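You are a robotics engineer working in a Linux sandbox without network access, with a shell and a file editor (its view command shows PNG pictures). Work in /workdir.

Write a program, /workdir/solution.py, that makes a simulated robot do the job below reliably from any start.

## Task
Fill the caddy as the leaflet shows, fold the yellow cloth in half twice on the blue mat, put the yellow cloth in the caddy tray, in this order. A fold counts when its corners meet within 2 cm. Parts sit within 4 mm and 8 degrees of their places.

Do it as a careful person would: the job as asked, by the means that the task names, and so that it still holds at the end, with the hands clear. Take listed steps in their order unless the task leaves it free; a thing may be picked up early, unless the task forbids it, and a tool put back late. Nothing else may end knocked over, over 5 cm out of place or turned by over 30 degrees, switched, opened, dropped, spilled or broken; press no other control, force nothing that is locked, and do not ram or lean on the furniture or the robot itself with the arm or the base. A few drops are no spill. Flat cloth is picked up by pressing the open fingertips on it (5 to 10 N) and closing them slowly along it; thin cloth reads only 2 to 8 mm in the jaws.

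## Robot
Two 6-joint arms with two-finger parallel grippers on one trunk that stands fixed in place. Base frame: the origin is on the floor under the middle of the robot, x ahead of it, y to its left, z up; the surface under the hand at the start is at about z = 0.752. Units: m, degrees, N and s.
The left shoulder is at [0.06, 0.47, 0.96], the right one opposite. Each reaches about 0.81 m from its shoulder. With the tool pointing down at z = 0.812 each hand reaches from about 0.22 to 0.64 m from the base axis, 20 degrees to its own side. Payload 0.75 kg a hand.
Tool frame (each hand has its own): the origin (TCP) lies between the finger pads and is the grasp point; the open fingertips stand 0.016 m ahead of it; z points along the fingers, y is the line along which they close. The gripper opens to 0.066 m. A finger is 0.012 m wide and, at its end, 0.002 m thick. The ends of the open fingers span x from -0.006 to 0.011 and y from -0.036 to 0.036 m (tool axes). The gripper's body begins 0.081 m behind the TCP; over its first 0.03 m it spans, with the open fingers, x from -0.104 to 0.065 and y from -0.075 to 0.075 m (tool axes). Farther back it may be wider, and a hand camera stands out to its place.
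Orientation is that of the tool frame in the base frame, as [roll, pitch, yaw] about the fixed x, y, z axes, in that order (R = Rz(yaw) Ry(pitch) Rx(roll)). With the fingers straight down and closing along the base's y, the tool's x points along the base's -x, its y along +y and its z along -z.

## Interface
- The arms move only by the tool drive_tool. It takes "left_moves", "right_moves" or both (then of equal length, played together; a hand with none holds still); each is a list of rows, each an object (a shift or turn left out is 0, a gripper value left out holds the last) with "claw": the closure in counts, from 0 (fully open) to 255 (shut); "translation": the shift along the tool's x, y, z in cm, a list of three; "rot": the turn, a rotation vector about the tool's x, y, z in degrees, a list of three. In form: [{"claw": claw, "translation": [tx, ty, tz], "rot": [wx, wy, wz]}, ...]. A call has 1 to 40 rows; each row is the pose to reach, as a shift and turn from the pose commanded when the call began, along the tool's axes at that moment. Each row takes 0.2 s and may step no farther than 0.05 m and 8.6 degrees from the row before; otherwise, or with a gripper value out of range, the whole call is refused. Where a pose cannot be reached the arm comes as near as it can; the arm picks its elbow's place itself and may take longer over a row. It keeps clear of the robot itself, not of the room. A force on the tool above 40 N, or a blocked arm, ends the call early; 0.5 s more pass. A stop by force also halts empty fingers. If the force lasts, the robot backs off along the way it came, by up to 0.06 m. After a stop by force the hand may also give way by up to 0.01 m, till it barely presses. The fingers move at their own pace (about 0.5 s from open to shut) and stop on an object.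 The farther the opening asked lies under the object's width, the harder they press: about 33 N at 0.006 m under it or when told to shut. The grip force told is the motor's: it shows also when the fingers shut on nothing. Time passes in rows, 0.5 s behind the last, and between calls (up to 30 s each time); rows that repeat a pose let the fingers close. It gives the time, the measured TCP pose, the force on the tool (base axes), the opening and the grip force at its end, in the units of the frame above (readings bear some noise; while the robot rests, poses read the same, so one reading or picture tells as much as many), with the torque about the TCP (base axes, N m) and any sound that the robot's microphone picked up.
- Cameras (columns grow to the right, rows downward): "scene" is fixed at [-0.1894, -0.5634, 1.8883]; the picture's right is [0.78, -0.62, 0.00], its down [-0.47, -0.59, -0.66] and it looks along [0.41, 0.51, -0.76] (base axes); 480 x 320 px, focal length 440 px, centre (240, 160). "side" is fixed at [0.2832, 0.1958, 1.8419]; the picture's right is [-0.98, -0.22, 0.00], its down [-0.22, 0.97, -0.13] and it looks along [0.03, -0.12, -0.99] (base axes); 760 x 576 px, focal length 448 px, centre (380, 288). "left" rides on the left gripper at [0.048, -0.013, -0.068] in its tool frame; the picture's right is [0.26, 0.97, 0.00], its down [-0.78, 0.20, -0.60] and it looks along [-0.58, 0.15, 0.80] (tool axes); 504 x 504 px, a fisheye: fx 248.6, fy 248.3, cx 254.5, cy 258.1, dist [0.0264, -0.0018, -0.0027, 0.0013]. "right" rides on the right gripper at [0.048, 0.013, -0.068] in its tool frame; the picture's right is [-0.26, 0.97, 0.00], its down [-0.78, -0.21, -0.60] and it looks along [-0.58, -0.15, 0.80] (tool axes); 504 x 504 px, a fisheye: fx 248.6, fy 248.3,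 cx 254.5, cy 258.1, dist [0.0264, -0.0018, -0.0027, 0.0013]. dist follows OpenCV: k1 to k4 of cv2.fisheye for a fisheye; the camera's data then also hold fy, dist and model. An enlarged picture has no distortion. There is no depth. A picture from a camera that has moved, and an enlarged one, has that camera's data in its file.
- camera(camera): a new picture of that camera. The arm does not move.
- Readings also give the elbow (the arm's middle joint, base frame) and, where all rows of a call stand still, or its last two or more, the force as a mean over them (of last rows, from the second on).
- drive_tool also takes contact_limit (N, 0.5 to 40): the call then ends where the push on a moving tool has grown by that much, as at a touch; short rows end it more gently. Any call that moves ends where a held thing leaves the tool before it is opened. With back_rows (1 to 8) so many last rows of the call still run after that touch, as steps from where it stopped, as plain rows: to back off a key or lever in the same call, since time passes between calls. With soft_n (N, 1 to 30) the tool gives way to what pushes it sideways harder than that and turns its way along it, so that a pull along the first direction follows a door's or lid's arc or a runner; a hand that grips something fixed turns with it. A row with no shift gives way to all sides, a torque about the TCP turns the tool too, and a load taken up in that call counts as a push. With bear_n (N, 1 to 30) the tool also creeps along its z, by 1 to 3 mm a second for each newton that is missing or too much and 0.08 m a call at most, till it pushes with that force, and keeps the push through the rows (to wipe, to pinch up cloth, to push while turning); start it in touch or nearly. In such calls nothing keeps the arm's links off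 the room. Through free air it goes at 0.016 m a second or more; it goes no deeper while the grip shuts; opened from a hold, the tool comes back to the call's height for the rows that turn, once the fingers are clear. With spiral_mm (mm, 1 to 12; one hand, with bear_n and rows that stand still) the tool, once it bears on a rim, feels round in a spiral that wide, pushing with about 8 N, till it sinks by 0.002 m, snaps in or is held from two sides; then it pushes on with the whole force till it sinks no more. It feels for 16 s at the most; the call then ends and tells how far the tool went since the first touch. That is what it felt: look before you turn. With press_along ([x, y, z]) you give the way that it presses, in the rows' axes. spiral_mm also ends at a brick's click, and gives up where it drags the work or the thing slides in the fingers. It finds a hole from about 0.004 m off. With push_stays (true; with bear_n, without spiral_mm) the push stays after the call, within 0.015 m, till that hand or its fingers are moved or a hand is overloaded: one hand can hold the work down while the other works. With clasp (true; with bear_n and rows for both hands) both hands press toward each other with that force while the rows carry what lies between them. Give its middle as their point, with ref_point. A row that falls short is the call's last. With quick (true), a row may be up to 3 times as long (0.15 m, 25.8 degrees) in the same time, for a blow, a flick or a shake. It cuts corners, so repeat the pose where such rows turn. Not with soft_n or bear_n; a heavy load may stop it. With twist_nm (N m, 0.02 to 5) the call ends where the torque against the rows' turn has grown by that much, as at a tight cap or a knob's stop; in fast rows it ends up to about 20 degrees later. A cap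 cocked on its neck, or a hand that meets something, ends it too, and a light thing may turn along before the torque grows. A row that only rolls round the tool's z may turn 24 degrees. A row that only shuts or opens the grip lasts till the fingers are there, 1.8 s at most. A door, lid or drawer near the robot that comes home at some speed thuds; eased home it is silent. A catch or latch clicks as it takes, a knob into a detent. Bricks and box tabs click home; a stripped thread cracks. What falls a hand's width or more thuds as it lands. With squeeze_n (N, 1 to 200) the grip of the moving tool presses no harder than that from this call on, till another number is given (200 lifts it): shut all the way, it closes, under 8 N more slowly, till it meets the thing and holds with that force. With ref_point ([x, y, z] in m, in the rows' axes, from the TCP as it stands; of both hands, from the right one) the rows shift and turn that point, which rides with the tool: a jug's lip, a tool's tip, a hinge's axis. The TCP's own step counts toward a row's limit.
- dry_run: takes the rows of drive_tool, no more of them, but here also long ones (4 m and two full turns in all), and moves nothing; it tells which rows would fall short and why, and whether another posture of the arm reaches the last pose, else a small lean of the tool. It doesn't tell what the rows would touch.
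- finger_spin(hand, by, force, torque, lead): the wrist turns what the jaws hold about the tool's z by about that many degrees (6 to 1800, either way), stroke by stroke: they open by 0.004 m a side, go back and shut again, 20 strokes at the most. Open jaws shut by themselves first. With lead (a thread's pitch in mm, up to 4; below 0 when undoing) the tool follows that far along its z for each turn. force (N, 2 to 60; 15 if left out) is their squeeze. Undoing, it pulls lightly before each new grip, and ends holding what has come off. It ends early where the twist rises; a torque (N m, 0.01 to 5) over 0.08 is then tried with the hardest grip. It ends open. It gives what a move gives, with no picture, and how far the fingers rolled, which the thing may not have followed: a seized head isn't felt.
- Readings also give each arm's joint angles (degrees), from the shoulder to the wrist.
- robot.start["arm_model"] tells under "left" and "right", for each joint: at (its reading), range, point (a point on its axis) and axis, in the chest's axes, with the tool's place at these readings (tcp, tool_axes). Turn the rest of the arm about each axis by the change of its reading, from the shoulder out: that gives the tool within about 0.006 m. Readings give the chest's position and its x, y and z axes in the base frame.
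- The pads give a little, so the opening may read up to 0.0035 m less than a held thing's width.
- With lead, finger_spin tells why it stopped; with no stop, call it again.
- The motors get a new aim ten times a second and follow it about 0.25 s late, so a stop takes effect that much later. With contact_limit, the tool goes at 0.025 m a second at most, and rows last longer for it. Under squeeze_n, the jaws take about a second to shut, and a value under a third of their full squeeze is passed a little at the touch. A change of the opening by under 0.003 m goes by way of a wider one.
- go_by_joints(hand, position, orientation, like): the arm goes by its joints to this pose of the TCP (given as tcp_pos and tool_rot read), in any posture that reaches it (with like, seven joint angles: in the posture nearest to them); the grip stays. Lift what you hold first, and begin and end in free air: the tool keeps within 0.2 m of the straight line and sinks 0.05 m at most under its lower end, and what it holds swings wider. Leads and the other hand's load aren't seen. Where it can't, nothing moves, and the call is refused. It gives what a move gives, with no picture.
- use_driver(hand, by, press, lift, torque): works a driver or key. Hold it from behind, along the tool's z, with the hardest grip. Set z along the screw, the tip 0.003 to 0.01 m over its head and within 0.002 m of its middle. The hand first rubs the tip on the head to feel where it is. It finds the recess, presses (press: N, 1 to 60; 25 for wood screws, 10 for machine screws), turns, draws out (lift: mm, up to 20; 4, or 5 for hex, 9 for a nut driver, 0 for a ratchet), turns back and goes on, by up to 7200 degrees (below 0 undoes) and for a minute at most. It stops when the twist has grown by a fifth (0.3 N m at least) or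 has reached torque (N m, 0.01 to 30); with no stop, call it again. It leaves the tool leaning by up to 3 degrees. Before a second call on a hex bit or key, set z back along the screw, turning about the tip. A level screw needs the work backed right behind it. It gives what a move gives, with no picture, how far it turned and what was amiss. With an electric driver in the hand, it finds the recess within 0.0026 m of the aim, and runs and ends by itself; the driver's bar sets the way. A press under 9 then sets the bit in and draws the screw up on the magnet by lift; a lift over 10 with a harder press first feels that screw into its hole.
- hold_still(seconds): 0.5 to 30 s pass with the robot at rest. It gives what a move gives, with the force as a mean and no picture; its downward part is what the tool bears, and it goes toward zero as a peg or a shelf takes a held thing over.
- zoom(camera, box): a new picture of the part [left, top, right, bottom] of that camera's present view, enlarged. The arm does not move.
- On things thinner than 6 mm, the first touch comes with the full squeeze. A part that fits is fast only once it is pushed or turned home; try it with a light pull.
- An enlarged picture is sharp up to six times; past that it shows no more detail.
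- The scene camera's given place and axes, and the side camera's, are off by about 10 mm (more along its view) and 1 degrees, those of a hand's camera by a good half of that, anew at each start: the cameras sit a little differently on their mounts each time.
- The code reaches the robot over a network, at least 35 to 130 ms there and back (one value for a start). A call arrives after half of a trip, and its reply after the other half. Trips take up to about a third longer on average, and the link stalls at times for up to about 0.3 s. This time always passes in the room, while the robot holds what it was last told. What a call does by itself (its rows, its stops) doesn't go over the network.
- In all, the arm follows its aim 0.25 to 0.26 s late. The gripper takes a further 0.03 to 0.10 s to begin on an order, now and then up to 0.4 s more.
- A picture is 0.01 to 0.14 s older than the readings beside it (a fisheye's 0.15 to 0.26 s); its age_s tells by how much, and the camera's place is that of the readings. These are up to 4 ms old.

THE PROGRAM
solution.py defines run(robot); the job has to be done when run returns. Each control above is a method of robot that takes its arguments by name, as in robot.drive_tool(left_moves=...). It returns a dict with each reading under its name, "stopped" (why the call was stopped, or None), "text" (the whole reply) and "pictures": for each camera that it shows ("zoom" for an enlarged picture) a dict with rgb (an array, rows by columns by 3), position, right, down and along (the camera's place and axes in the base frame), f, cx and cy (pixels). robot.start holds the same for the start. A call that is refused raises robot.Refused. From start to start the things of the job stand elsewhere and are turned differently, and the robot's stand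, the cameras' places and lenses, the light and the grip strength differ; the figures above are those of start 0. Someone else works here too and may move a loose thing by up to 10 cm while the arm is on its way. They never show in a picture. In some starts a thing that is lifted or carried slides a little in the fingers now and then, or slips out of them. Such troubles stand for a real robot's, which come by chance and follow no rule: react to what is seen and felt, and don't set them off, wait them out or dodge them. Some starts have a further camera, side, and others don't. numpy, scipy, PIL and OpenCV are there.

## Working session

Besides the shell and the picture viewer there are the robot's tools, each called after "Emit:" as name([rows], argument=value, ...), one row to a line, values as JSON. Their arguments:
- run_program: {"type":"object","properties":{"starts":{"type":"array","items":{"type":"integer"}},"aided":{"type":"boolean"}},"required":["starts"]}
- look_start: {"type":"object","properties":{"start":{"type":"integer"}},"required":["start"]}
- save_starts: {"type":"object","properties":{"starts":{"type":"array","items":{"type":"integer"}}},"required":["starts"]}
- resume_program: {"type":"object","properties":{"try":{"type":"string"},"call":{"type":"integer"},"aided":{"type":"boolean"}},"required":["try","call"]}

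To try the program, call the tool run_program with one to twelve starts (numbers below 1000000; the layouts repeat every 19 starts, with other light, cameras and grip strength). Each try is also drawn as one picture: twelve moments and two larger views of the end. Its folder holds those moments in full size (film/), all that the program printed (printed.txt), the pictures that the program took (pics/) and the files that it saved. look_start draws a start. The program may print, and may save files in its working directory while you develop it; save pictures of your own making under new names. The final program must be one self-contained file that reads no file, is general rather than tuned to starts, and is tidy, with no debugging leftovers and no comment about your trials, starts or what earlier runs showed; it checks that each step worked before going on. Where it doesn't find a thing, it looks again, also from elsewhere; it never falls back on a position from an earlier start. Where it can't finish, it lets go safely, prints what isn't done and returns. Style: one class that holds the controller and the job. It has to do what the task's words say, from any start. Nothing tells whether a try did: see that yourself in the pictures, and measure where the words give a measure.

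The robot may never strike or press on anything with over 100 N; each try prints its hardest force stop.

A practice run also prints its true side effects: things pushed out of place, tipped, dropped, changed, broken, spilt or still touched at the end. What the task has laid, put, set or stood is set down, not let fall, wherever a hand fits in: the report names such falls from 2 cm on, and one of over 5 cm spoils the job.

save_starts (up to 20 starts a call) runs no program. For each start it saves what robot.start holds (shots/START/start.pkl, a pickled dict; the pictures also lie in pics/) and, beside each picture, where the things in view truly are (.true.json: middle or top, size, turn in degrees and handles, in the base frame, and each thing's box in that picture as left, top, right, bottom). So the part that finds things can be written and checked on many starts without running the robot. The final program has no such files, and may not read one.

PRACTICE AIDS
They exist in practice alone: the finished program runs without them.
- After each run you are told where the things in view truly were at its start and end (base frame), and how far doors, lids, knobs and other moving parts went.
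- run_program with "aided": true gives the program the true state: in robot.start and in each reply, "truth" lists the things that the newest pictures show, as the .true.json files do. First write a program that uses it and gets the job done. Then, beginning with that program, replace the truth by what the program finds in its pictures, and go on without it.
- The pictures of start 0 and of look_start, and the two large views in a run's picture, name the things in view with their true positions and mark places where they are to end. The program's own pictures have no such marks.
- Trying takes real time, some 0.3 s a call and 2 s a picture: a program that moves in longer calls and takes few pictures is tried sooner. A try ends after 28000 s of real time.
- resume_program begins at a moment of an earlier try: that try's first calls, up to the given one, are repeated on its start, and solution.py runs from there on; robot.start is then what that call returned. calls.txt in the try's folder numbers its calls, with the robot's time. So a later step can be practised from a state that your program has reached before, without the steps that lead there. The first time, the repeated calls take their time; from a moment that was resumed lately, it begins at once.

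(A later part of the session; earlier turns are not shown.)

```bash
cd /workdir; cat src/f_cloth.py src/h_spread.py src/i_fold.py
```

```text
    # Handling cloth

    def tip(self, hand):
        position, axes = self.pose(hand)
        return position + TIP_AHEAD * axes[:, 2]

    def yaw(self, hand):
        return wrap(heading(self.pose(hand)[1][:, 1]) - 90)

    def leaned(self, hand, point, axes):
        """The tool pose with the fingertips at a point, leaning from some axes no more than the reach needs."""
        for tilt in np.radians(range(85)):
            tilted = rot(tilt * at(along(self.outward(hand, point) - 90), 0)) @ axes
            if np.linalg.norm(point - (WRIST_BEHIND + TIP_AHEAD) * tilted[:, 2] - self.shoulder(hand)) < WRIST_REACH + 0.008:
                return point - TIP_AHEAD * tilted[:, 2], tilted
        raise RuntimeError(f"the {hand} hand cannot reach {np.round(point, 3)}")

    def tip_pose(self, hand, point, yaw):
        return self.leaned(hand, point, frame(yaw))

    def within_reach(self, hand, pose):
        """A pose, drawn level towards the shoulder as far as the arm's length demands."""
        wrist = pose[0] - WRIST_BEHIND * pose[1][:, 2] - self.shoulder(hand)
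        excess = np.linalg.norm(wrist[:2]) - np.sqrt(0.592 ** 2 - wrist[2] ** 2)
        return pose[0] - at(unit(wrist[:2]) * max(excess, 0), 0), pose[1]

    def follow_apart(self, paths, **options):
        """Follow way points unless they would bring the hands together."""
        poses = self.spaced(paths, 0.02)
        count = len(next(iter(poses.values())))
        least = min(hands_apart(*map(self.pose, HANDS)) - 0.002, 0.003)
        if any(hands_apart(*both) < least for both in zip(*[poses.get(hand, [self.pose(hand)] * count) for hand in HANDS])):
            raise RuntimeError("the hands would meet")
        return self.follow(paths, **options)

    def travel(self, hand, pose, clear=0.895, **options):
        """Go to a pose by way of a height that is clear of what stands on the table."""
        position, axes = self.pose(hand)
        way = [self.within_reach(hand, (at(p, clear), r)) for p, r in ((position, axes), pose) if p[2] < clear - 0.005]
        if np.linalg.norm((position - pose[0])[:2]) < 0.04:
            way = []
        if not self.follow_apart({hand: way + [pose]}, **options):
            raise RuntimeError(f"the {hand} hand was held up")

    def look_at(self, hand, xy, height, yaw=None):
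        """A picture of a spot on the table from an open hand, its camera at some height."""
        yaw = self.outward(hand, xy) if yaw is None else yaw
        for tilt in range(0, 60, 2):
            axes = frame(yaw, tilt, self.outward(hand, xy))
            sight = axes @ SIGHT
            position = at(xy, MAT_TOP) - sight * height / -sight[2] - axes @ self.arm[hand].eye
            if np.linalg.norm(position - WRIST_BEHIND * axes[:, 2] - self.shoulder(hand)) < WRIST_REACH:
                break
        self.travel(hand, (position, axes), rest=2, gap=FULL_GAP)
        return self.look(hand)

    def holds(self, hand):
        return GRIP_GAP + 0.0006 < self.gap(hand) < 0.012

    def scoop_poses(self, hand, pin, inward, yaw, gaps, step):
        """Tool poses at several openings with one fingertip over a point and the other a step lower, on the ground before it."""
        rolls = np.minimum(np.arctan2(step, gaps), np.radians(3) if step < 0.003 else step / 0.026)
        points, yaw = self.obstacles(None), yaw + wrap(heading(inward) + 90 - yaw, 180)
        toward = yaw + 180 * (abs(wrap(yaw - self.outward(hand, pin))) > 90)
        for tilt in range(25):
            poses = []
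            for gap, roll in zip(gaps, rolls):
                axes = rot(roll * at(along(heading(inward) - 90), 0)) @ frame(yaw, tilt, toward)
                poses.append((pin + gap / 2 * at(-inward * np.cos(roll), np.sin(roll)) - TIP_AHEAD * axes[:, 2], axes))
            if all(np.linalg.norm(pose[0] - WRIST_BEHIND * pose[1][:, 2] - self.shoulder(hand)) < WRIST_REACH + 0.007
                   and hand_distance(points, pose, gap) > 0.001 for pose, gap in zip(poses, gaps)):
                return poses
        return None

    def fingertips(self, hand, inward):
        """The places of the outer and the inner fingertip."""
        half = self.pose(hand)[1][:, 1] * (self.gap(hand) / 2 + 0.001)
        return self.tip(hand) + np.outer([-1, 1], half * np.sign(half[:2] @ inward))

    def scoop(self, hand, rim, inward, yaw, inside=0.024, layers=1):
        """Pin the cloth with one fingertip and slide the other against its rim; tells if it is held."""
        gaps = np.maximum((inside + 0.01) * np.r_[np.linspace(1, 0, 9), 0, 0], GRIP_GAP)
        for slant in (0, 15, -15, 30, -30, 40, -40):
            way = along(heading(inward) + slant)
            pin = at(rim + (inward + way) / 2 * inside, ground(rim, self.caddy))
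            poses = self.scoop_poses(hand, pin, way, yaw, gaps, self.step[layers])
            if poses:
                break
        else:
            return False
        above = raised(poses[0], 0.025)
        self.travel(hand, above, gap=gaps[0], rest=1)
        self.settle({hand: above}, 0.002)
        # On several layers the hand leads inward, so that the soft arm does not let the pin drag the top one.
        force, lead, stages = (7, 0, 1) if layers == 1 else (5, 0.011, 5)
        self.drive({hand: self.joint_path(hand, [raised(poses[0], lift) for lift in (0.018, 0.011, 0.007, 0.004, 0.001, 0.001)])},
                   pushes=[0, 0, 0, 0, force / 2, force])
        self.slips = []
        for rows in np.array_split(np.arange(len(gaps)), stages):
            self.drive({hand: self.joint_path(hand, [(poses[k][0] + at(lead * way, 0.001), poses[k][1]) for k in rows])},
                       gaps[rows], force + 0.3 * (rows % 2))
            self.slip = (pin - self.fingertips(hand, way)[1])[:2] @ way
            lead = np.clip(lead + self.slip, 0, 0.025)
            self.slips.append(self.slip)
        self.follow({hand: [raised(self.pose(hand), 0.015)]}, pace=0.008, gap=GRIP_GAP, rest=1)
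        return self.holds(hand)

    def carry(self, ways, **options):
        """Take the fingertips that hold the cloth through way points, each a position and a yaw."""
        self.carry_poses({hand: [self.tip_pose(hand, np.asarray(point, float), yaw) for point, yaw in way]
                          for hand, way in ways.items()}, **options)

    def carry_poses(self, paths, **options):
        if not self.follow_apart(paths, **options) or not all(self.holds(hand) for hand in paths):
            raise RuntimeError("the cloth slipped or caught")

    def release(self, sweeps, gap=0.028, rise=0.002):
        """Open some hands, sweep each level by some way, which wipes the cloth's tab flat, and lift them."""
        self.jaws(sweeps, gap, 2)
        self.follow({hand: [self.leaned(hand, self.tip(hand) + at(share * sweep * np.ones(2), height), self.pose(hand)[1])
                            for share, height in ((0.3, rise), (1, rise), (1, 0.06))] for hand, sweep in sweeps.items()}, pace=0.015)

    def pat(self, hand, corner, inward, layers):
        """Stroke a corner of the folded cloth down with the fingertips and press it flat."""
        yaw = self.outward(hand, corner)
        yaw, top = yaw + wrap(heading(inward) + 90 - yaw, 180), ground(corner, self.caddy) + 0.002 * layers
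        way = [self.tip_pose(hand, at(corner + inside * inward, top + height), yaw) for inside, height in (
            (0.034, 0.03), (0.034, 0.016), (0.028, 0.009), (0.02, 0.005), (0.013, 0.003), (0.011, 0), (0.011, 0), (0.011, 0))]
        self.travel(hand, way[0], gap=0.01, rest=1)
        self.drive({hand: self.joint_path(hand, way[1:])}, pushes=[0, 0, 0, 0, 2, 4, 4])
        self.follow({hand: [raised(self.pose(hand), 0.04)]}, pace=0.015)

    def slide_top(self, hand, spot, shift, layers):
        """Press the fingertips on the folded cloth and slide its top layer over the others."""
        yaw, top = self.outward(hand, spot), ground(spot, self.caddy) + 0.001 * layers
        way = [self.tip_pose(hand, at(spot, top + height), yaw) for height in (0.03, 0.02, 0.012, 0.006, 0.002, 0, 0)]
        self.travel(hand, way[0], gap=0.012, rest=1)
        self.drive({hand: self.joint_path(hand, way[1:])}, pushes=[0, 0, 0, 0, 2, 4])
        goal = aim = self.tip(hand)[:2] + shift
        for _ in range(3):
            self.drive({hand: self.joint_path(hand, [self.tip_pose(hand, at(xy, top), yaw) for xy in np.linspace(
                self.tip(hand)[:2], aim, 5)[1:]])}, pushes=[4] * 4)
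            left = goal - self.tip(hand)[:2]
            if left @ unit(shift) < 0.002:
                break
            aim = aim + left
        self.follow({hand: [raised(self.pose(hand), 0.04)]}, pace=0.015)

    def put_cloth_down(self):
        """Let go of the cloth, laying it on the mat if it is in the air, and take the hands back."""
        for hand in sorted(HANDS, key=self.holds):
            point = self.tip(hand)
            if self.holds(hand) and not self.holds(HANDS[hand == "left"]) and (point[2] > 0.8 or point[1] < -MAT_HALF):
                high, self.cloth_at = max(point[2], 0.95), np.array([-0.06, 0.03 * SIDE[hand]])
                with suppress(RuntimeError):
                    self.follow({hand: [self.tip_pose(hand, spot, self.yaw(hand)) for spot in (
                        at(point, high), at(self.cloth_at - [0.04, 0], high), at(self.cloth_at, 0.785))]})
            with suppress(RuntimeError):
                if self.gap(hand) < 0.012:
                    self.release({hand: 0})
            self.park(hand)

    # Spreading the cloth

    def find_cloth(self, height=0.38):
        """A picture of the whole cloth from above, and its outline."""
        for spot in (self.cloth_at, (-0.02, 0.12), (0.02, 0.3), (-0.03, -0.25), (-0.1, 0.05)):
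            self.cloth_at = np.array(spot)
            for _ in range(3):
                hand = HANDS[int(self.cloth_at[1] < -0.04)]
                self.make_room(hand)
                picture = self.look_at(hand, self.cloth_at, height, 0)
                rim = cloth_outline(picture)
                if not len(rim):
                    break
                self.cloth_at, before = (rim.min(0) + rim.max(0)) / 2, self.cloth_at
                if np.linalg.norm(self.cloth_at - before) < 0.07:
                    return picture, rim
        raise RuntimeError("the yellow cloth was not found")

    def take_tip(self, hand, xy, away, yaw=None, beside=0.0):
        """Look closely at a tip of the cloth that points some way and scoop it up, or the edge beside it; gives the tip, or None."""
        yaw = self.outward(hand, xy) if yaw is None else yaw
        for inside in (0.024, 0.028, 0.032):
            picture = self.look_at(hand, xy, 0.17, yaw)
            if np.linalg.norm(cloth_outline(picture) - xy, axis=1).min(initial=1) > 0.04:
                xy = tip_near(picture, xy, away, 0.15).xy
                picture = self.look_at(hand, xy, 0.17, yaw)
            tip = tip_near(picture, xy, away, 0.045)
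            xy = tip.xy
            if beside:
                tip = tip_near(picture, xy - beside * away, along(heading(away) - 80), 0.8 * beside)
            if self.scoop(hand, tip.xy, tip.inward, yaw, inside):
                tip.tab = inside - 0.012
                return tip
        return None

    def draw_out(self, xy, away, goal):
        """Draw a tip of the cloth low over the table to a goal with the left hand, which pulls the edges behind it straight."""
        self.make_room("left")
        if not self.take_tip("left", xy, away, -60):
            raise RuntimeError("a tip of the cloth could not be taken")
        start, end = self.tip("left"), at(goal, MAT_TOP + 0.01)
        inward = 55 if goal[1] < 0.05 else -30
        self.carry({"left": [(start + share * (end - start) + height * UP, inward - 90) for share, height in (
            (0.15, 0.045), (0.8, 0.045), (1, 0))]}, pace=0.025, rest=1)
        self.release({"left": -0.015 * along(inward)})
        self.cloth_at = goal + 0.2 * along(inward)

    def near_right(self):
        """A place on the mat where both hands can take a corner."""
        return self.shoulder("right")[:2] + [0.275, 0.49]

    def take_any_tip(self, picture, rim, attempt):
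        """Take the cloth into the left hand by a tip that is sharp and near, another one at each attempt."""
        tips = []
        for away in along(np.arange(0, 360, 30)).T:
            tip = tip_near(picture, rim[np.argmax(rim @ away)], away, 0.01)
            reach = self.reach("left", tip.xy)
            if reach < 0.63 and all(np.linalg.norm(tip.xy - other[1]) > 0.03 for other in tips):
                tips.append((tip.angle / 180 + 15 * max(reach - 0.55, 0), tip.xy, -tip.inward))
        tips.sort(key=lambda tip: tip[0])
        return any(self.take_tip("left", *tips[(attempt + k) % len(tips)][1:]) for k in range(min(len(tips), 2)))

    def fetch(self, picture, rim, attempt):
        """Pinch the cloth where it lies with the nearer hand and lay it on the near side of the mat."""
        spots = rim.mean(0) + disc(0.12, 0.015)
        spots = spots[on_cloth(picture, spots[:, None] + disc(0.025, 0.0125)).all(1)]
        hand = HANDS[int(rim[:, 1].mean() < 0)]
        self.make_room(hand)
        for xy in sorted(spots, key=lambda spot: self.reach(hand, spot))[attempt % 3::3][:6]:
            yaw = self.outward(hand, xy)
            if self.scoop(hand, xy - 0.015 * along(yaw + 90), along(yaw + 90), yaw, 0.035):
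                self.carry({hand: [(at(xy, 1.12), yaw), ((-0.08, -0.08, 1.12), yaw), ((-0.08, 0, 0.9), yaw),
                                   ((-0.08, 0.08, 0.79), yaw)]})
                self.cloth_at, self.poor_rounds = np.array([-0.08, 0.02]), 2
                return self.release({hand: 0})

    def span(self):
        return np.linalg.norm(self.tip("left") - self.tip("right"))

    @staticmethod
    def pair(y, span, *stations):
        """Way points for both hands side by side; a station is their x, their z and how far they are turned inward."""
        return {hand: [((x, y + SIDE[hand] * span / 2, z), -SIDE[hand] * turn) for x, z, turn in stations] for hand in HANDS}

    def hanging_length(self):
        """How far the cloth hangs down from the left hand, as the right one sees it."""
        self.move("right", np.array([-0.17, -0.36, 0.92]), frame(70, 20), rest=2, gap=FULL_GAP)
        picture, top = self.snap("right"), self.tip("left")
        parts = blobs(cloth_mask(picture["image"]), 200)
        if not parts:
            raise RuntimeError("the cloth does not hang from the left hand")
        way = rays(picture, outline(parts[0])[0])
        reach = way[:, :2] @ (top - picture["eye"])[:2] / (way[:, :2] ** 2).sum(1)
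        return np.clip(top[2] - (picture["eye"][2] + reach * way[:, 2]).min(), 0.15, 0.4)

    def stretch(self, y, most):
        """Lift the cloth with both hands and part them to a span, or until it is taut; gives their span."""
        lifted = {hand: [(self.tip(hand) + 0.08 * UP, -SIDE[hand] * 90 if self.span() > 0.25 else self.yaw(hand))] for hand in HANDS}
        for span in np.maximum(most - np.array([0.045, 0.02, 0]), LEAST_SPAN):
            ways = self.pair(y, span, (-0.12, 1.07, 90))
            self.carry({hand: lifted.pop(hand, []) + way for hand, way in ways.items()}, rest=1)
            if span - self.span() > 0.012:
                return max(self.span() - 0.005, LEAST_SPAN)
        return span

    def trail(self, y, span, drop, end):
        """Draw the cloth that hangs from both hands onto the mat, away from the robot."""
        x, z = -0.2, MAT_TOP + drop
        self.cloth_at = np.array([-0.05, y])
        self.carry(self.pair(y, span, (x, 1.07, 90), (x, z + 0.008, 90)), rest=2)
        self.carry(self.pair(y, span, (x + 0.07, z - 0.03, 90), (x + 0.16, z - 0.1, 90), (end, 0.84, 90)), pace=0.025, rest=1)

    def lay_down(self, y, span):
        """Lower the held edge behind the part that lies on the mat, and let go of it."""
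        self.carry(self.pair(y, span, (0.02, 0.775, 90)))
        self.release(dict.fromkeys(HANDS, 0))

    def spread(self, picture, rim, attempt):
        """Take the cloth hand over hand by its lowest corners; gives the places of two neighbouring ones, or None."""
        self.make_room("left")
        if not self.take_any_tip(picture, rim, attempt):
            return self.fetch(picture, rim, attempt)
        start, way = self.shoulder("right")[:2] + [0.29, 0.37], along(72)
        self.carry({"left": [(self.tip("left") + 0.25 * UP, -30), (at(start, 1.2), -30)]}, rest=1)
        drop = self.hanging_length()
        self.cloth_at = start + 0.2 * way
        self.carry({"left": [(at(start + ahead * way, MAT_TOP + height), -30) for ahead, height in (
            (0, drop + 0.012), (0.09, drop - 0.03), (0.19, drop - 0.1), (drop + 0.04, 0.03))]}, pace=0.025)
        if drop < 0.28:
            return self.release({"left": 0})
        # Held by two opposite corners, the cloth would hang with the other two on top of each other.
        by_corner = drop > 0.37
        xy = tip_near(self.look_at("right", start + 0.07 * way, 0.27), start, -way, 0.25).xy
        if not self.take_tip("right", xy, -way, beside=0.055 * by_corner):
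            raise RuntimeError("the cloth's lowest corner could not be taken")
        span = drop - 0.025 - 0.035 * by_corner
        y = max(FOLD_Y, span / 2 - 0.115)
        span = self.stretch(y, span)
        self.trail(y, span, 0.24, 0.06)
        self.lay_down(y, span)
        rim = self.find_cloth()[1]
        goal = self.near_right() if by_corner else np.array([-0.15, 0.13])
        self.draw_out(rim[np.argmin(rim[:, 0])], along(180), goal)
        rim = self.find_cloth()[1]
        return [rim[np.argmax(rim @ along(way))] for way in ((105, -135) if by_corner else (150, -100))]

    # Folding the cloth

    def near_ends(self, picture, rim, attempt):
        """The places of two tips on the cloth's near side, one for each hand, after bringing them within reach; or None."""
        ends = [rim[np.argmax(rim @ along(way))] for way in (150, -150)]
        if self.poor_rounds < 2 and self.reach("right", ends[1]) > 0.62 and self.reach("left", ends[1]) < 0.6:
            self.draw_out(ends[1], along(-125), self.near_right())
            picture, rim = self.find_cloth()
            ends = [rim[np.argmax(rim @ along(way))] for way in (150, -150)]
        if self.poor_rounds < 2 and ends[0][1] - ends[1][1] > 0.12 and max(map(self.reach, HANDS, ends)) < 0.62:
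            return ends
        self.poor_rounds = 0
        return self.spread(picture, rim, attempt)

    def take_ends(self, ends):
        """Take one tip of the cloth into each hand, the left one making room for the right; gives the tips as they lay."""
        left = self.take_tip("left", ends[0], along(140), -135)
        apart = self.tip("left")[:2] - ends[1]
        if left and np.linalg.norm(apart) < 0.235:
            self.carry({"left": [(at(ends[1] + 0.245 * unit(apart), 0.81), -140)]}, pace=0.02, rest=1)
        right = left and self.take_tip("right", ends[1], along(-140), 135)
        if not right:
            raise RuntimeError("a corner of the cloth could not be taken")
        return left, right

    def fold_once(self, ends):
        """Draw the cloth out flat by two tips and, if all four corners are flat, fold it; tells if it came to that."""
        self.poor_rounds += 1
        held = self.take_ends(ends)
        span = self.stretch(FOLD_Y, CORNER_SPAN)
        self.trail(FOLD_Y, span, 0.28, 0.1)
        self.carry(self.pair(FOLD_Y, span, (0.055, 0.857, 100), (0.01, 0.862, 110)), pace=0.02, rest=2)
        tips = [tip_near(self.look(hand), np.array([-0.14, FOLD_Y + SIDE[hand] * CLOTH_SIDE / 2]), along(135 * SIDE[hand]), 0.2)
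                for hand in HANDS]
        self.trailing = held, tips
        astray = max(flaw(tips), *(abs(tip.xy[0] + 0.145) / 0.035 for tip in tips))
        if astray < 1.8:
            self.poor_rounds, self.good_rounds = 0, self.good_rounds + 1
        if max(flaw(held), astray) > min(0.8 + 0.15 * self.good_rounds, 2):
            self.lay_down(FOLD_Y, span)
            return False
        self.lay_on(held, tips)
        return True

    def lay_on(self, held, tips):
        """Lay the two held corners on the two that lie on the mat."""
        turn = heading(tips[0].xy - tips[1].xy) - 90
        inward = {hand: along(turn - 45 * SIDE[hand]) for hand in HANDS}
        goals = {hand: (at(tip.xy + corner.tab * inward[hand], MAT_TOP + 0.008), turn - 135 * SIDE[hand])
                 for hand, corner, tip in zip(HANDS, held, tips)}
        self.carry({hand: [(goal + at(back * along(turn), height), yaw + SIDE[hand] * short) for back, height, short in (
            (0.07, 0.06, 10), (0.025, 0.022, 0), (0, 0, 0))] for hand, (goal, yaw) in goals.items()}, pace=0.018, rest=1)
        self.settle({hand: self.tip_pose(hand, *goal) for hand, goal in goals.items()}, 0.0015)
        self.release({hand: -self.fold_sweep * way for hand, way in inward.items()}, 0.022, -0.002)
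        self.cloth_at = (tips[0].xy + tips[1].xy) / 2 + CLOTH_SIDE / 4 * along(turn)

    def folded(self, picture, rim, folds):
        """The cloth's four corners if it lies as a neat rectangle of the size that some folds give, else None."""
        corners = four_corners(rim)
        sides = np.linalg.norm(corners - np.roll(corners, -1, 0), axis=1)
        self.measured = sides, misshape(rim, corners)
        if np.abs(sides - CLOTH_SIDE / np.tile([folds, 2], 2)).max() < 0.03 and misshape(rim, corners) < 0.025:
            return corners
        return None

    def side_ends(self, hand, ends):
        """A close picture of the hand's own side of the folded cloth, and that side's near and far end."""
        yaw, picture = heading(ends[1] - ends[0]), self.look_at(hand, ends.mean(0), 0.2, 0)
        return picture, np.array([tip_near(picture, xy, along(yaw + SIDE[hand] * turn), 0.06).xy for xy, turn in zip(ends, (135, 45))])

    def take_side(self, ends, layers, way):
        """Scoop up all layers on the right side of the folded cloth, some way from its near end; gives the side's heading and the tab."""
        self.make_room("right")
        for inside in (self.bite[layers], self.bite[layers] + 0.005):
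            picture, ends = self.side_ends("right", ends)
            yaw = heading(ends[1] - ends[0])
            spot, out = ends[0] + way * along(yaw), along(yaw - 90)
            rim = (cloth_outline(picture) - spot) @ np.array([along(yaw), out]).T
            spot = spot + out * rim[(np.abs(rim) < [0.008, 0.03]).all(1), 1].max(initial=-0.01)
            if self.scoop("right", spot, -out, yaw, inside, layers):
                return yaw, inside - 0.008 - self.slip
        raise RuntimeError("the folded cloth could not be taken")

    def fold_again(self, corners):
        """Draw the strip by its right end till the left one is within reach, and lay the one end on the other."""
        first, tab = self.take_side(corners[1:3], 2, self.fold_way)
        start, yaw = self.tip("right"), self.yaw("right")
        pull = np.array([0, max(self.shoulder("right")[1] + 0.52, -0.012) - corners[0, 1]])
        self.carry({"right": [(start + at(0.15 * pull, 0.04), yaw), (start + at(pull + [0, 0.046], 0.085), yaw)]}, pace=0.02, rest=1)
        ends = self.side_ends("left", corners[[0, 3]] + pull)[1]
        self.park("left")
        last = heading(ends[1] - ends[0])
        end, onward = at(ends[0] + (self.fold_way - 0.003) * along(last) + tab * along(last - 90), MAT_TOP + 0.012), along(last + 90)
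        self.carry({"right": [(end + at(ahead * onward, height), yaw + last - first) for ahead, height in self.profile]}, pace=0.02, rest=1)
        self.settle({"right": self.tip_pose("right", end, yaw + last - first)}, 0.002, 2)
        self.release({"right": (tab + 0.014) * onward}, 0.024, self.iron)
        self.cloth_at = ends.mean(0) - CLOTH_SIDE / 4 * onward

    def tray(self):
        """The middle of the tray's floor and the caddy's heading."""
        origin, axes = self.caddy
        return origin[:2] + axes[:2, :2] @ TRAY_MIDDLE, heading(axes[:, 0])

    def stow(self, corners):
        """Take the folded cloth by its closed side and draw it over the tray's rim onto its floor."""
        self.locate_caddy()
        first, tab = self.take_side(corners[1:3], 4, CLOTH_SIDE / 4)
        start, axes, (middle, last) = self.tip("right"), self.pose("right")[1], self.tray()
        way = [(at(start[:2] + 0.005 * along(first - 90), self.stow_z - 0.015), axes)]
        way += [(at(middle + ahead * along(last - 90), z), rot(UP * np.radians(last - first)) @ axes) for ahead, z in (
            (-0.125, self.stow_z), (-0.06, self.stow_z), (0, 0.795), (0.07 - tab, 0.78), (0.08 - tab, 0.768))]
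        self.carry_poses({"right": [self.leaned("right", *step) for step in way]}, pace=0.015, rest=1)
        self.release({"right": (tab + 0.008) * along(last - 90)}, 0.024, 0.007)
        self.cloth_at = middle

    def fold_and_stow(self):
        """Work on the cloth step by step, each chosen by a new look at it, until it lies folded twice in the tray."""
        folds = self.poor_rounds = self.good_rounds = 0
        for attempt in range(self.attempts):
            try:
                picture, rim = self.find_cloth(0.3 if folds else 0.38)
                corners = self.folded(picture, rim, folds) if folds else None
                if corners is None and folds:
                    folds = 0
                    self.fetch(picture, rim, attempt)
                elif corners is None:
                    ends = self.near_ends(picture, rim, attempt)
                    folds = int(bool(ends) and self.fold_once(ends))
                elif folds == 1:
                    self.fold_again(corners)
                    folds = 2
                elif np.linalg.norm(corners.mean(0) - self.tray()[0]) > 0.03:
                    self.stow(corners)
                else:
                    return
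            except (RuntimeError, self.robot.Refused) as trouble:
                print(trouble)
                self.poor_rounds += 1
                self.put_cloth_down()
        raise RuntimeError("the cloth does not lie folded twice in the tray")
```

```bash
cd /workdir; cat dev/e32.py dev/cl4.py dev/dbg.py dev/d0.py dev/build.sh
```

```text
import re
def print(*a): say('ERR',*[str(x)[:200] for x in a])
CaddyJob.fold_sweep=0.025;CaddyJob.fold_way=0.06;CaddyJob.attempts=20;CaddyJob.stow_z=0.805;CaddyJob.bite={2:0.028,4:0.034};CaddyJob.step={1:0.002,2:0.0054,4:0.009};CaddyJob.iron=0.003;CaddyJob.profile=[(-0.125,0.105),(-0.07,0.062),(-0.025,0.022),(0,0)];CaddyJob.slip=0;CaddyJob.slips=[];CaddyJob.order=None
traced('scoop',lambda j,r,h,xy,u,*a:(r,mm(xy).round().tolist(),round(heading(u)),'tilt',int(np.degrees(np.arccos(-j.pose(h)[1][2,2]))),j.gap(h),j.now[h+'_gripper_force'],'slip',mm(j.slips).round().astype(int).tolist()))
traced('stretch',lambda j,r,*a:(int(mm(r)),int(mm(j.span()))));traced('hanging_length',lambda j,r,*a:int(mm(r)))
traced('fold_once',lambda j,r,*a:(r,[(mm(t.xy).round().astype(int).tolist(),int(t.angle)) for t in j.trailing[1]],'held',[int(t.angle) for t in j.trailing[0]],[round(float(flaw(t)),1) for t in j.trailing]))
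traced('folded',lambda j,r,*a:(r is not None,mm(j.measured[0]).round().tolist(),float(mm(j.measured[1]))))
traced('side_ends',lambda j,r,*a:mm(r[1]).round().tolist())
traced('fetch')
def rel(j,tag):
    C=cl(j,tag=tag)
    if j.order is None or C is None: return
    C=C[j.order];f=lambda v:'(%d,%d,%d)'%tuple(mm(v).round())
    if abs(C[0,1]-C[3,1])>0.15: say('REL',tag,'L',f(C[1]-C[0]),'R',f(C[2]-C[3]))
    else: say('REL',tag,*[f(c-C[0]) for c in C[1:]],'max',int(mm(np.linalg.norm(C[:,None]-C,axis=-1).max())))
    return C
def after(name,fn):
    base=getattr(Dbg,name)
    def f(j,*a,**k):
        r=base(j,*a,**k);fn(j,tag=name);return r
    setattr(Dbg,name,f)
for n in('draw_out','spread','fold_once','put_cloth_down'): after(n,cl)
for n in('fold_again','stow','take_side'): after(n,rel)
_lo=Dbg.lay_on
def lo(j,*a):
    C=cl(j,tag='_lay')
    if C is not None:
        k=np.argsort(C[:,2]);b=k[:2][np.argsort(-C[k[:2],1])];t=k[2:][np.argsort(-C[k[2:],1])];j.order=[b[0],t[0],t[1],b[1]]
    _lo(j,*a)
Dbg.lay_on=lo
def peek(j,tag):
    j.close_up('right',j.tip('right'),0.085);say('%6.1f peek %s -> 0 p%d'%(j.now['time_s'],tag,len(j.pics)-1))
_ts=Dbg.take_side
def ts(j,e,layers,w):
    r=_ts(j,e,layers,w);peek(j,'grip%d'%layers);return r
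Dbg.take_side=ts
_re=Dbg.release
def re_(j,*a,**k):
    if traceback.extract_stack()[-2].name in('fold_again','stow'): peek(j,'end');rel(j,'_held')
    _re(j,*a,**k)
Dbg.release=re_
_fo=Dbg.folded
def shots(j,hand,xy,inward,tag):
    j.make_room(hand);j.look_at(hand,xy+0.025*inward,0.18,0);j.close_up(hand,at(xy+0.025*inward,MAT_TOP),0.07);n=len(j.pics)-1;C=rel(j,tag)
    j.pics[n]['corners']=C;say('%6.1f shots %s -> 0 p%d'%(j.now['time_s'],tag,n));return C
def nudge(j,hand,xy,inward,C,top,others,layers):
    if C is None: return
    shift=(C[others].mean(0)-C[top])[:2]
    if 0.008<np.linalg.norm(shift)<0.05: j.slide_top(hand,C[top,:2]+j.inset*inward,shift,layers);shots(j,hand,xy,inward,'slid%d'%layers)
def fo(j,p,rim,folds):
    r=_fo(j,p,rim,folds);h=p['camera'];K=four_corners(rim);j.close_up(h,at(rim.mean(0),MAT_TOP),0.2/folds+0.01)
    if r is None: return r
    if folds==1:
        for k,hand in enumerate(HANDS):
            u=along(-45*SIDE[hand]);nudge(j,hand,K[k],u,shots(j,hand,K[k],u,'one'),1+k,[3*k],2)
    else:
        hand=HANDS[int(K[0,1]<-0.1)];u=along(-45);C=shots(j,hand,K[0],u,'raw')
        if C is not None and C[3,2]-C[0,2]>0.011: j.pat(hand,C[3,:2],u,4);C=shots(j,hand,K[0],u,'patted')
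        nudge(j,hand,K[0],u,C,3,[0,1,2],4)
    return r
Dbg.folded=fo
STARTS=[171,172,174,175,176,177,178,180,181,182,183,189]
def variants(j):
    m=re.search(r'start(\d+)',os.getcwd());n=int(m.group(1));k=STARTS.index(n) if n in STARTS else n%12
    j.bite={2:[0.022,0.027,0.032][k%3],4:[0.026,0.036][k%2]};j.step={1:0.002,2:[0.0045,0.007][k//3%2],4:[0.007,0.012][k//2%2]};j.fold_way=[0.045,0.06][k//6];j.inset=[0.025,0.04][(k+k//6)%2]
    say('VARIANT',n,os.getcwd(),'two',j.bite[2],j.step[2],j.fold_way,'four',j.bite[4],j.step[4],'inset',j.inset)
def final_look(j):
    j.locate_caddy();p=j.look_at('right',j.socket(ITEMS[2])[0][:2]-[0.03,0],0.3,0);say('FINAL',[j.in_socket(p,i) for i in ITEMS])
    say('FINAL',[j.in_socket(j.close_up('right',j.socket(i)[0]+0.6*i.height*UP,0.06),i) for i in ITEMS])
def experiment(j):
    if not j.placed:
        j.get_ready();j.fill_caddy();final_look(j);j.park(*HANDS);j.checkpoint('filled');j.dump();os.rename('log.pkl','items.pkl');del j.pics[:]
    variants(j);cl(j,tag='start');j.fold_and_stow();j.park(*HANDS);rel(j,'end');j.fold_and_stow();rel(j,'end')
_fc=Dbg.find_cloth
def fc(j,*a):
    j.t0=getattr(j,'t0',j.now['time_s'])
    if j.now['time_s']-j.t0>560 and not (a and a[0]<0.35): raise TimeoutError
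    return _fc(j,*a)
Dbg.find_cloth=fc
def cl(j,c=(0.0,0.06),half=0.28,tag='',keep=False):
    j.top(c,half)
    if not keep: j.pics.pop()
    if not j.truth: return
    c=j.truth['yellow cloth'];C=np.array(c['own_corners'])-j.origin();D=np.linalg.norm(C[:,None]-C,axis=-1)
    say('  cloth',tag,mm(C).round().astype(int).tolist(),'d',mm(D[np.triu_indices(4,1)]).round().astype(int).tolist(),c['lies_open'],c['top_z']);return C


import pickle, os, time, traceback
np.set_printoptions(precision=4, suppress=True, linewidth=200)
OUT = open('out.txt', 'w')
def say(*a): OUT.write(' '.join(map(str, a)) + '\n'); OUT.flush()
def mm(v): return np.round(np.asarray(v) * 1000, 1)
class Dbg(CaddyJob):
    n = 0; pics = []; truth = None
    def snap(self, camera, box=None):
        p = super().snap(camera, box)
        p['q'] = self.arm[camera].q.copy() if camera in HANDS else None
        p['n'] = len(self.pics); p['t'] = self.now['time_s']; self.pics.append(p)
        return p
    def take(self, reply):
        super().take(reply)
        if reply.get('truth'): self.truth = {**(self.truth or {}), **{t['name']: t for t in reply['truth']}}
        if reply.get('stopped'): say('   stopped', reply['time_s'], reply['stopped'][:90])
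    def drive(self, paths, *a, **o):
        ok = super().drive(paths, *a, **o)
        for h, P in paths.items():
            miss = np.linalg.norm(self.true_pose(h, P[-1])[0] - self.pose(h)[0])
            if ok and miss > 0.03: say('   MISS', h, mm(miss), self.now['text'][:160].replace('\n', ' '))
        return ok
    def learn_pose(self, p):
        a = self.pose(p['camera']); super().learn_pose(p); b = self.pose(p['camera'])
        if p['edge_fit'] < 0.8 or np.linalg.norm(b[0] - a[0]) > 0.003: say('   look', p['n'], p['camera'], 'fit %.2f sur %.1f' % (p['edge_fit'], p.get('surprise', 0)), 'd', mm(b[0] - a[0]), np.degrees(turn_of(b[1] @ a[1].T)).round(2))
    def origin(self): return at(self.truth['blue mat']['top'], 0)
    def show(self, h, tag=''):
        r = self.now; say(tag, 't', r['time_s'], h, mm(self.pose(h)[0]), 'F', r[h + '_force'], 'gap', r[h + '_finger_gap'], r[h + '_gripper_force'])
    def top(self, c=(0, 0), half=0.27, cam='side', z=0.76):
        cam = cam if cam in self.fixed else 'scene'; p = self.fixed[cam]; P = at(c, z); P = self.to_mat[0].T @ (P - self.to_mat[1])
        d = P - p['position']; z = d @ p['along']; u = p['f'] * (d @ p['right']) / z + p['cx']; v = p['f'] * (d @ p['down']) / z + p['cy']; k = p['f'] * half / z
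        H, W = p['rgb'].shape[:2]
        return self.snap(cam, [max(0, u - k), max(0, v - k), min(W, u + k), min(H, v + k)])
    def checkpoint(self, name):
        self.take(self.robot.hold_still(seconds=0.5))
        d = {k: v for k, v in self.__dict__.items() if k not in ('robot', 'now')}
        d.pop('last_fit', 0); pickle.dump(d, open(f'ck_{name}.pkl', 'wb')); say('CHECKPOINT', name, self.now['time_s'])
    @classmethod
    def begin(cls, robot, ck=None):
        if robot.start['time_s'] > 0:
            import glob
            for f in sorted(glob.glob('/workdir/runs/*/out.txt')):
                for l in open(f):
                    w = l.split()
                    if w[:1] == ['CHECKPOINT'] and abs(float(w[2]) - robot.start['time_s']) < 0.051:
                        g = os.path.dirname(f) + f'/ck_{w[1]}.pkl'; d = pickle.load(open(g, 'rb')); k = cls.__new__(cls); k.__dict__.update(d)
                        if all(np.abs(d['arm'][h].q - np.radians(robot.start[h + '_joint angles'])[JOINTS]).max() < 0.01 for h in HANDS): ck = g
            say('FROM', ck)
        if ck is None:
            j = cls(robot); j.fixed = {k: v for k, v in robot.start['pictures'].items() if k not in HANDS}; return j
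        j = cls.__new__(cls); j.__dict__.update(pickle.load(open(ck, 'rb'))); j.robot = robot; j.take(robot.start)
        j.placed = [i for i in ITEMS if i.name in [o.name for o in j.placed]]
        for h in HANDS:
            if not hasattr(j.arm[h], 'view'): j.arm[h].view = dict(rgb=np.zeros((504, 504, 3), np.uint8), f=248.6, fy=248.3, cx=254.5, cy=258.1, dist=[0.0264, -0.0018, -0.0027, 0.0013], model='fisheye')
        return j
    def dump(self):
        pickle.dump(dict(pics=[{k: v for k, v in p.items() if k not in ('image', 'labels', 'known')} for p in self.pics], arm=self.arm, to_mat=self.to_mat, truth=self.truth), open('log.pkl', 'wb'))
def run(robot):
    j = None
    try: j = Dbg.begin(robot, globals().get('CK')); experiment(j)
    except Exception: say(traceback.format_exc()[-1800:])
    try: j.dump()
    except Exception: say(traceback.format_exc()[-600:])
NAMES=dict(zip([i.name for i in ITEMS],['screen mist bottle','dusting brush','swab box','lens pen','dropper bottle']))
def traced(name,fmt=None):
    base=getattr(CaddyJob,name)
    def f(self,*a,**k):
        r=base(self,*a,**k);say('%6.1f'%self.now['time_s'],name,*[getattr(x,'name',x) for x in a if isinstance(x,(str,SimpleNamespace))],'->',fmt(self,r,*a) if fmt else r,'p%d'%(len(self.pics)-1));return r
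    setattr(Dbg,name,f)
def true_of(j,item):
    t=(j.truth or {}).get(NAMES[item.name]);return None if t is None else np.array(t['centre'])-j.origin()
def f_grasp(j,r,h,item):
    if r is None: return 'LOST gap %.4f'%j.gap(h)
    p=r;pose=p['known'][0][1];sc=j.last_fit[1][0] if j.last_fit[0] is p else -1;p['fit']=(item.name,pose);t=true_of(j,item)
    return 'sc %.2f gap %.1f foot %s tilt %s'%(sc,j.gap(h)*1000,mm(j.grasp[0]),np.degrees(j.grasp[1][:2,2]).round(1))+('' if t is None else ' err %s T%s'%(mm(pose[0]+pose[1][:,2]*item.height/2-t),j.truth[NAMES[item.name]]['tilt']))
Dbg.last_fit=(None,)
traced('in_socket');traced('next_step',lambda j,r,it:(r[0],r[1] and mm(r[1][0]).round().tolist(),'from',mm(j.seen[it.name][0]).round().tolist(),'up' if is_upright(j.seen[it.name]) else 'LYING'))
traced('enter_socket',lambda j,r,it:(r,mm(getattr(j,'seat_miss',0)).tolist()))
traced('check_grasp',f_grasp)
traced('pick',lambda j,r,h,it,g:(r,mm(j.pose(h)[0]).round().tolist(),round(heading(j.pose(h)[1][:,1])-90),mm(j.grasp[0]).tolist() if r else None,j.gap(h)))
for n in('survey',): traced(n)
traced('insert',lambda j,r,it:(r,round(float(getattr(j,'caddy_score',0)),2),mm(j.socket(it)[0]).tolist()))
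traced('locate_caddy',lambda j,r:(mm(j.caddy[0]).tolist(),round(heading(j.caddy[1][:,0]),2)))
traced('let_go',lambda j,r,h,it:mm(compose(j.at_release,j.grasp)[0]).tolist() if j.grasp else None)
_lg=Dbg.let_go
def lg(j,h,*a): j.at_release=j.pose(h);return _lg(j,h,*a)
Dbg.let_go=lg
from lib import *
import re
def data(runs=('042',)):
    D=[]
    for d in sorted(sum([glob.glob(f'runs/{r}_*') for r in runs],[])):
        f=d+'/shots.pkl'
        if not os.path.exists(f):
            L=pickle.load(open(d+'/log.pkl','rb'));T=open(d+'/out.txt').read();S=[]
            for t,i in re.findall(r'shots (\w+) -> 0 p(\d+)',T):
                p=L['pics'][int(i)];p['gain']=L['arm'][p['camera']].gain;p['tag']=t;p['name']=d.split('start')[1]+'/'+i
                if p.get('corners') is not None: S.append(p)
            pickle.dump(S,open(f,'wb'))
        D+=pickle.load(open(f,'rb'))
    for p in D:
        p['image']=cv2.GaussianBlur(p['rgb'].astype(np.float32),(0,0),0.8)*p['gain'];C=p['corners']
        p['two']=p['tag'] in('one','slid2');right=p['two'] and p['camera']=='right'
        p['stack']=C[[3,2]] if right else C[:2] if p['two'] else C;p['inward']=along(45 if right else -45)
    return D
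def flat(p,mid,half=0.06,step=0.0004,z=0.758):
    g=np.arange(-half,half,step);X=np.stack(np.meshgrid(mid[0]-g,mid[1]-g,indexing='ij'),-1);u=project(p,np.concatenate([X,np.full((*X.shape[:2],1),z)],-1)).astype(np.float32)
    return cv2.remap(p['image'],u[...,0],u[...,1],cv2.INTER_LINEAR),lambda P:((mid-on_plane(p,project(p,np.atleast_2d(P)),z))[:,::-1]+half)/step
if __name__=='__main__':
    D=[p for p in data() if p['two']==(sys.argv[1]=='2')];print(len(D),D[0]['rgb'].shape);ims=[];a,b=map(int,sys.argv[2:4])
    for p in D[a:b]:
        im,to=flat(p,p['stack'][0,:2]+0.025*p['inward'],step=0.00045);im=np.clip(im[...,::-1]*200/np.percentile(im[...,0],90),0,255).astype(np.uint8).copy()
        for u,c in zip(to(p['stack'])[::-1],[(0,0,255),(0,255,0),(255,255,0),(255,255,255)]): cv2.circle(im,tuple(np.rint(u).astype(int)),2,c,-1)
        ims.append(im)
    mont(ims,6,'v/a.png',labels=[p['name']+p['tag'] for p in D[a:b]])
#!/bin/bash
# usage: build.sh experiment.py ...
cd /workdir; cat $(ls src/*.py | grep -v z_run) dev/dbg.py "$@" > solution.py; mkdir -p /tmp/chk; cd /tmp/chk; python3 -c "import runpy;runpy.run_path('/workdir/solution.py');print('LOAD OK')"
python3 /workdir/dev/lint.py
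```

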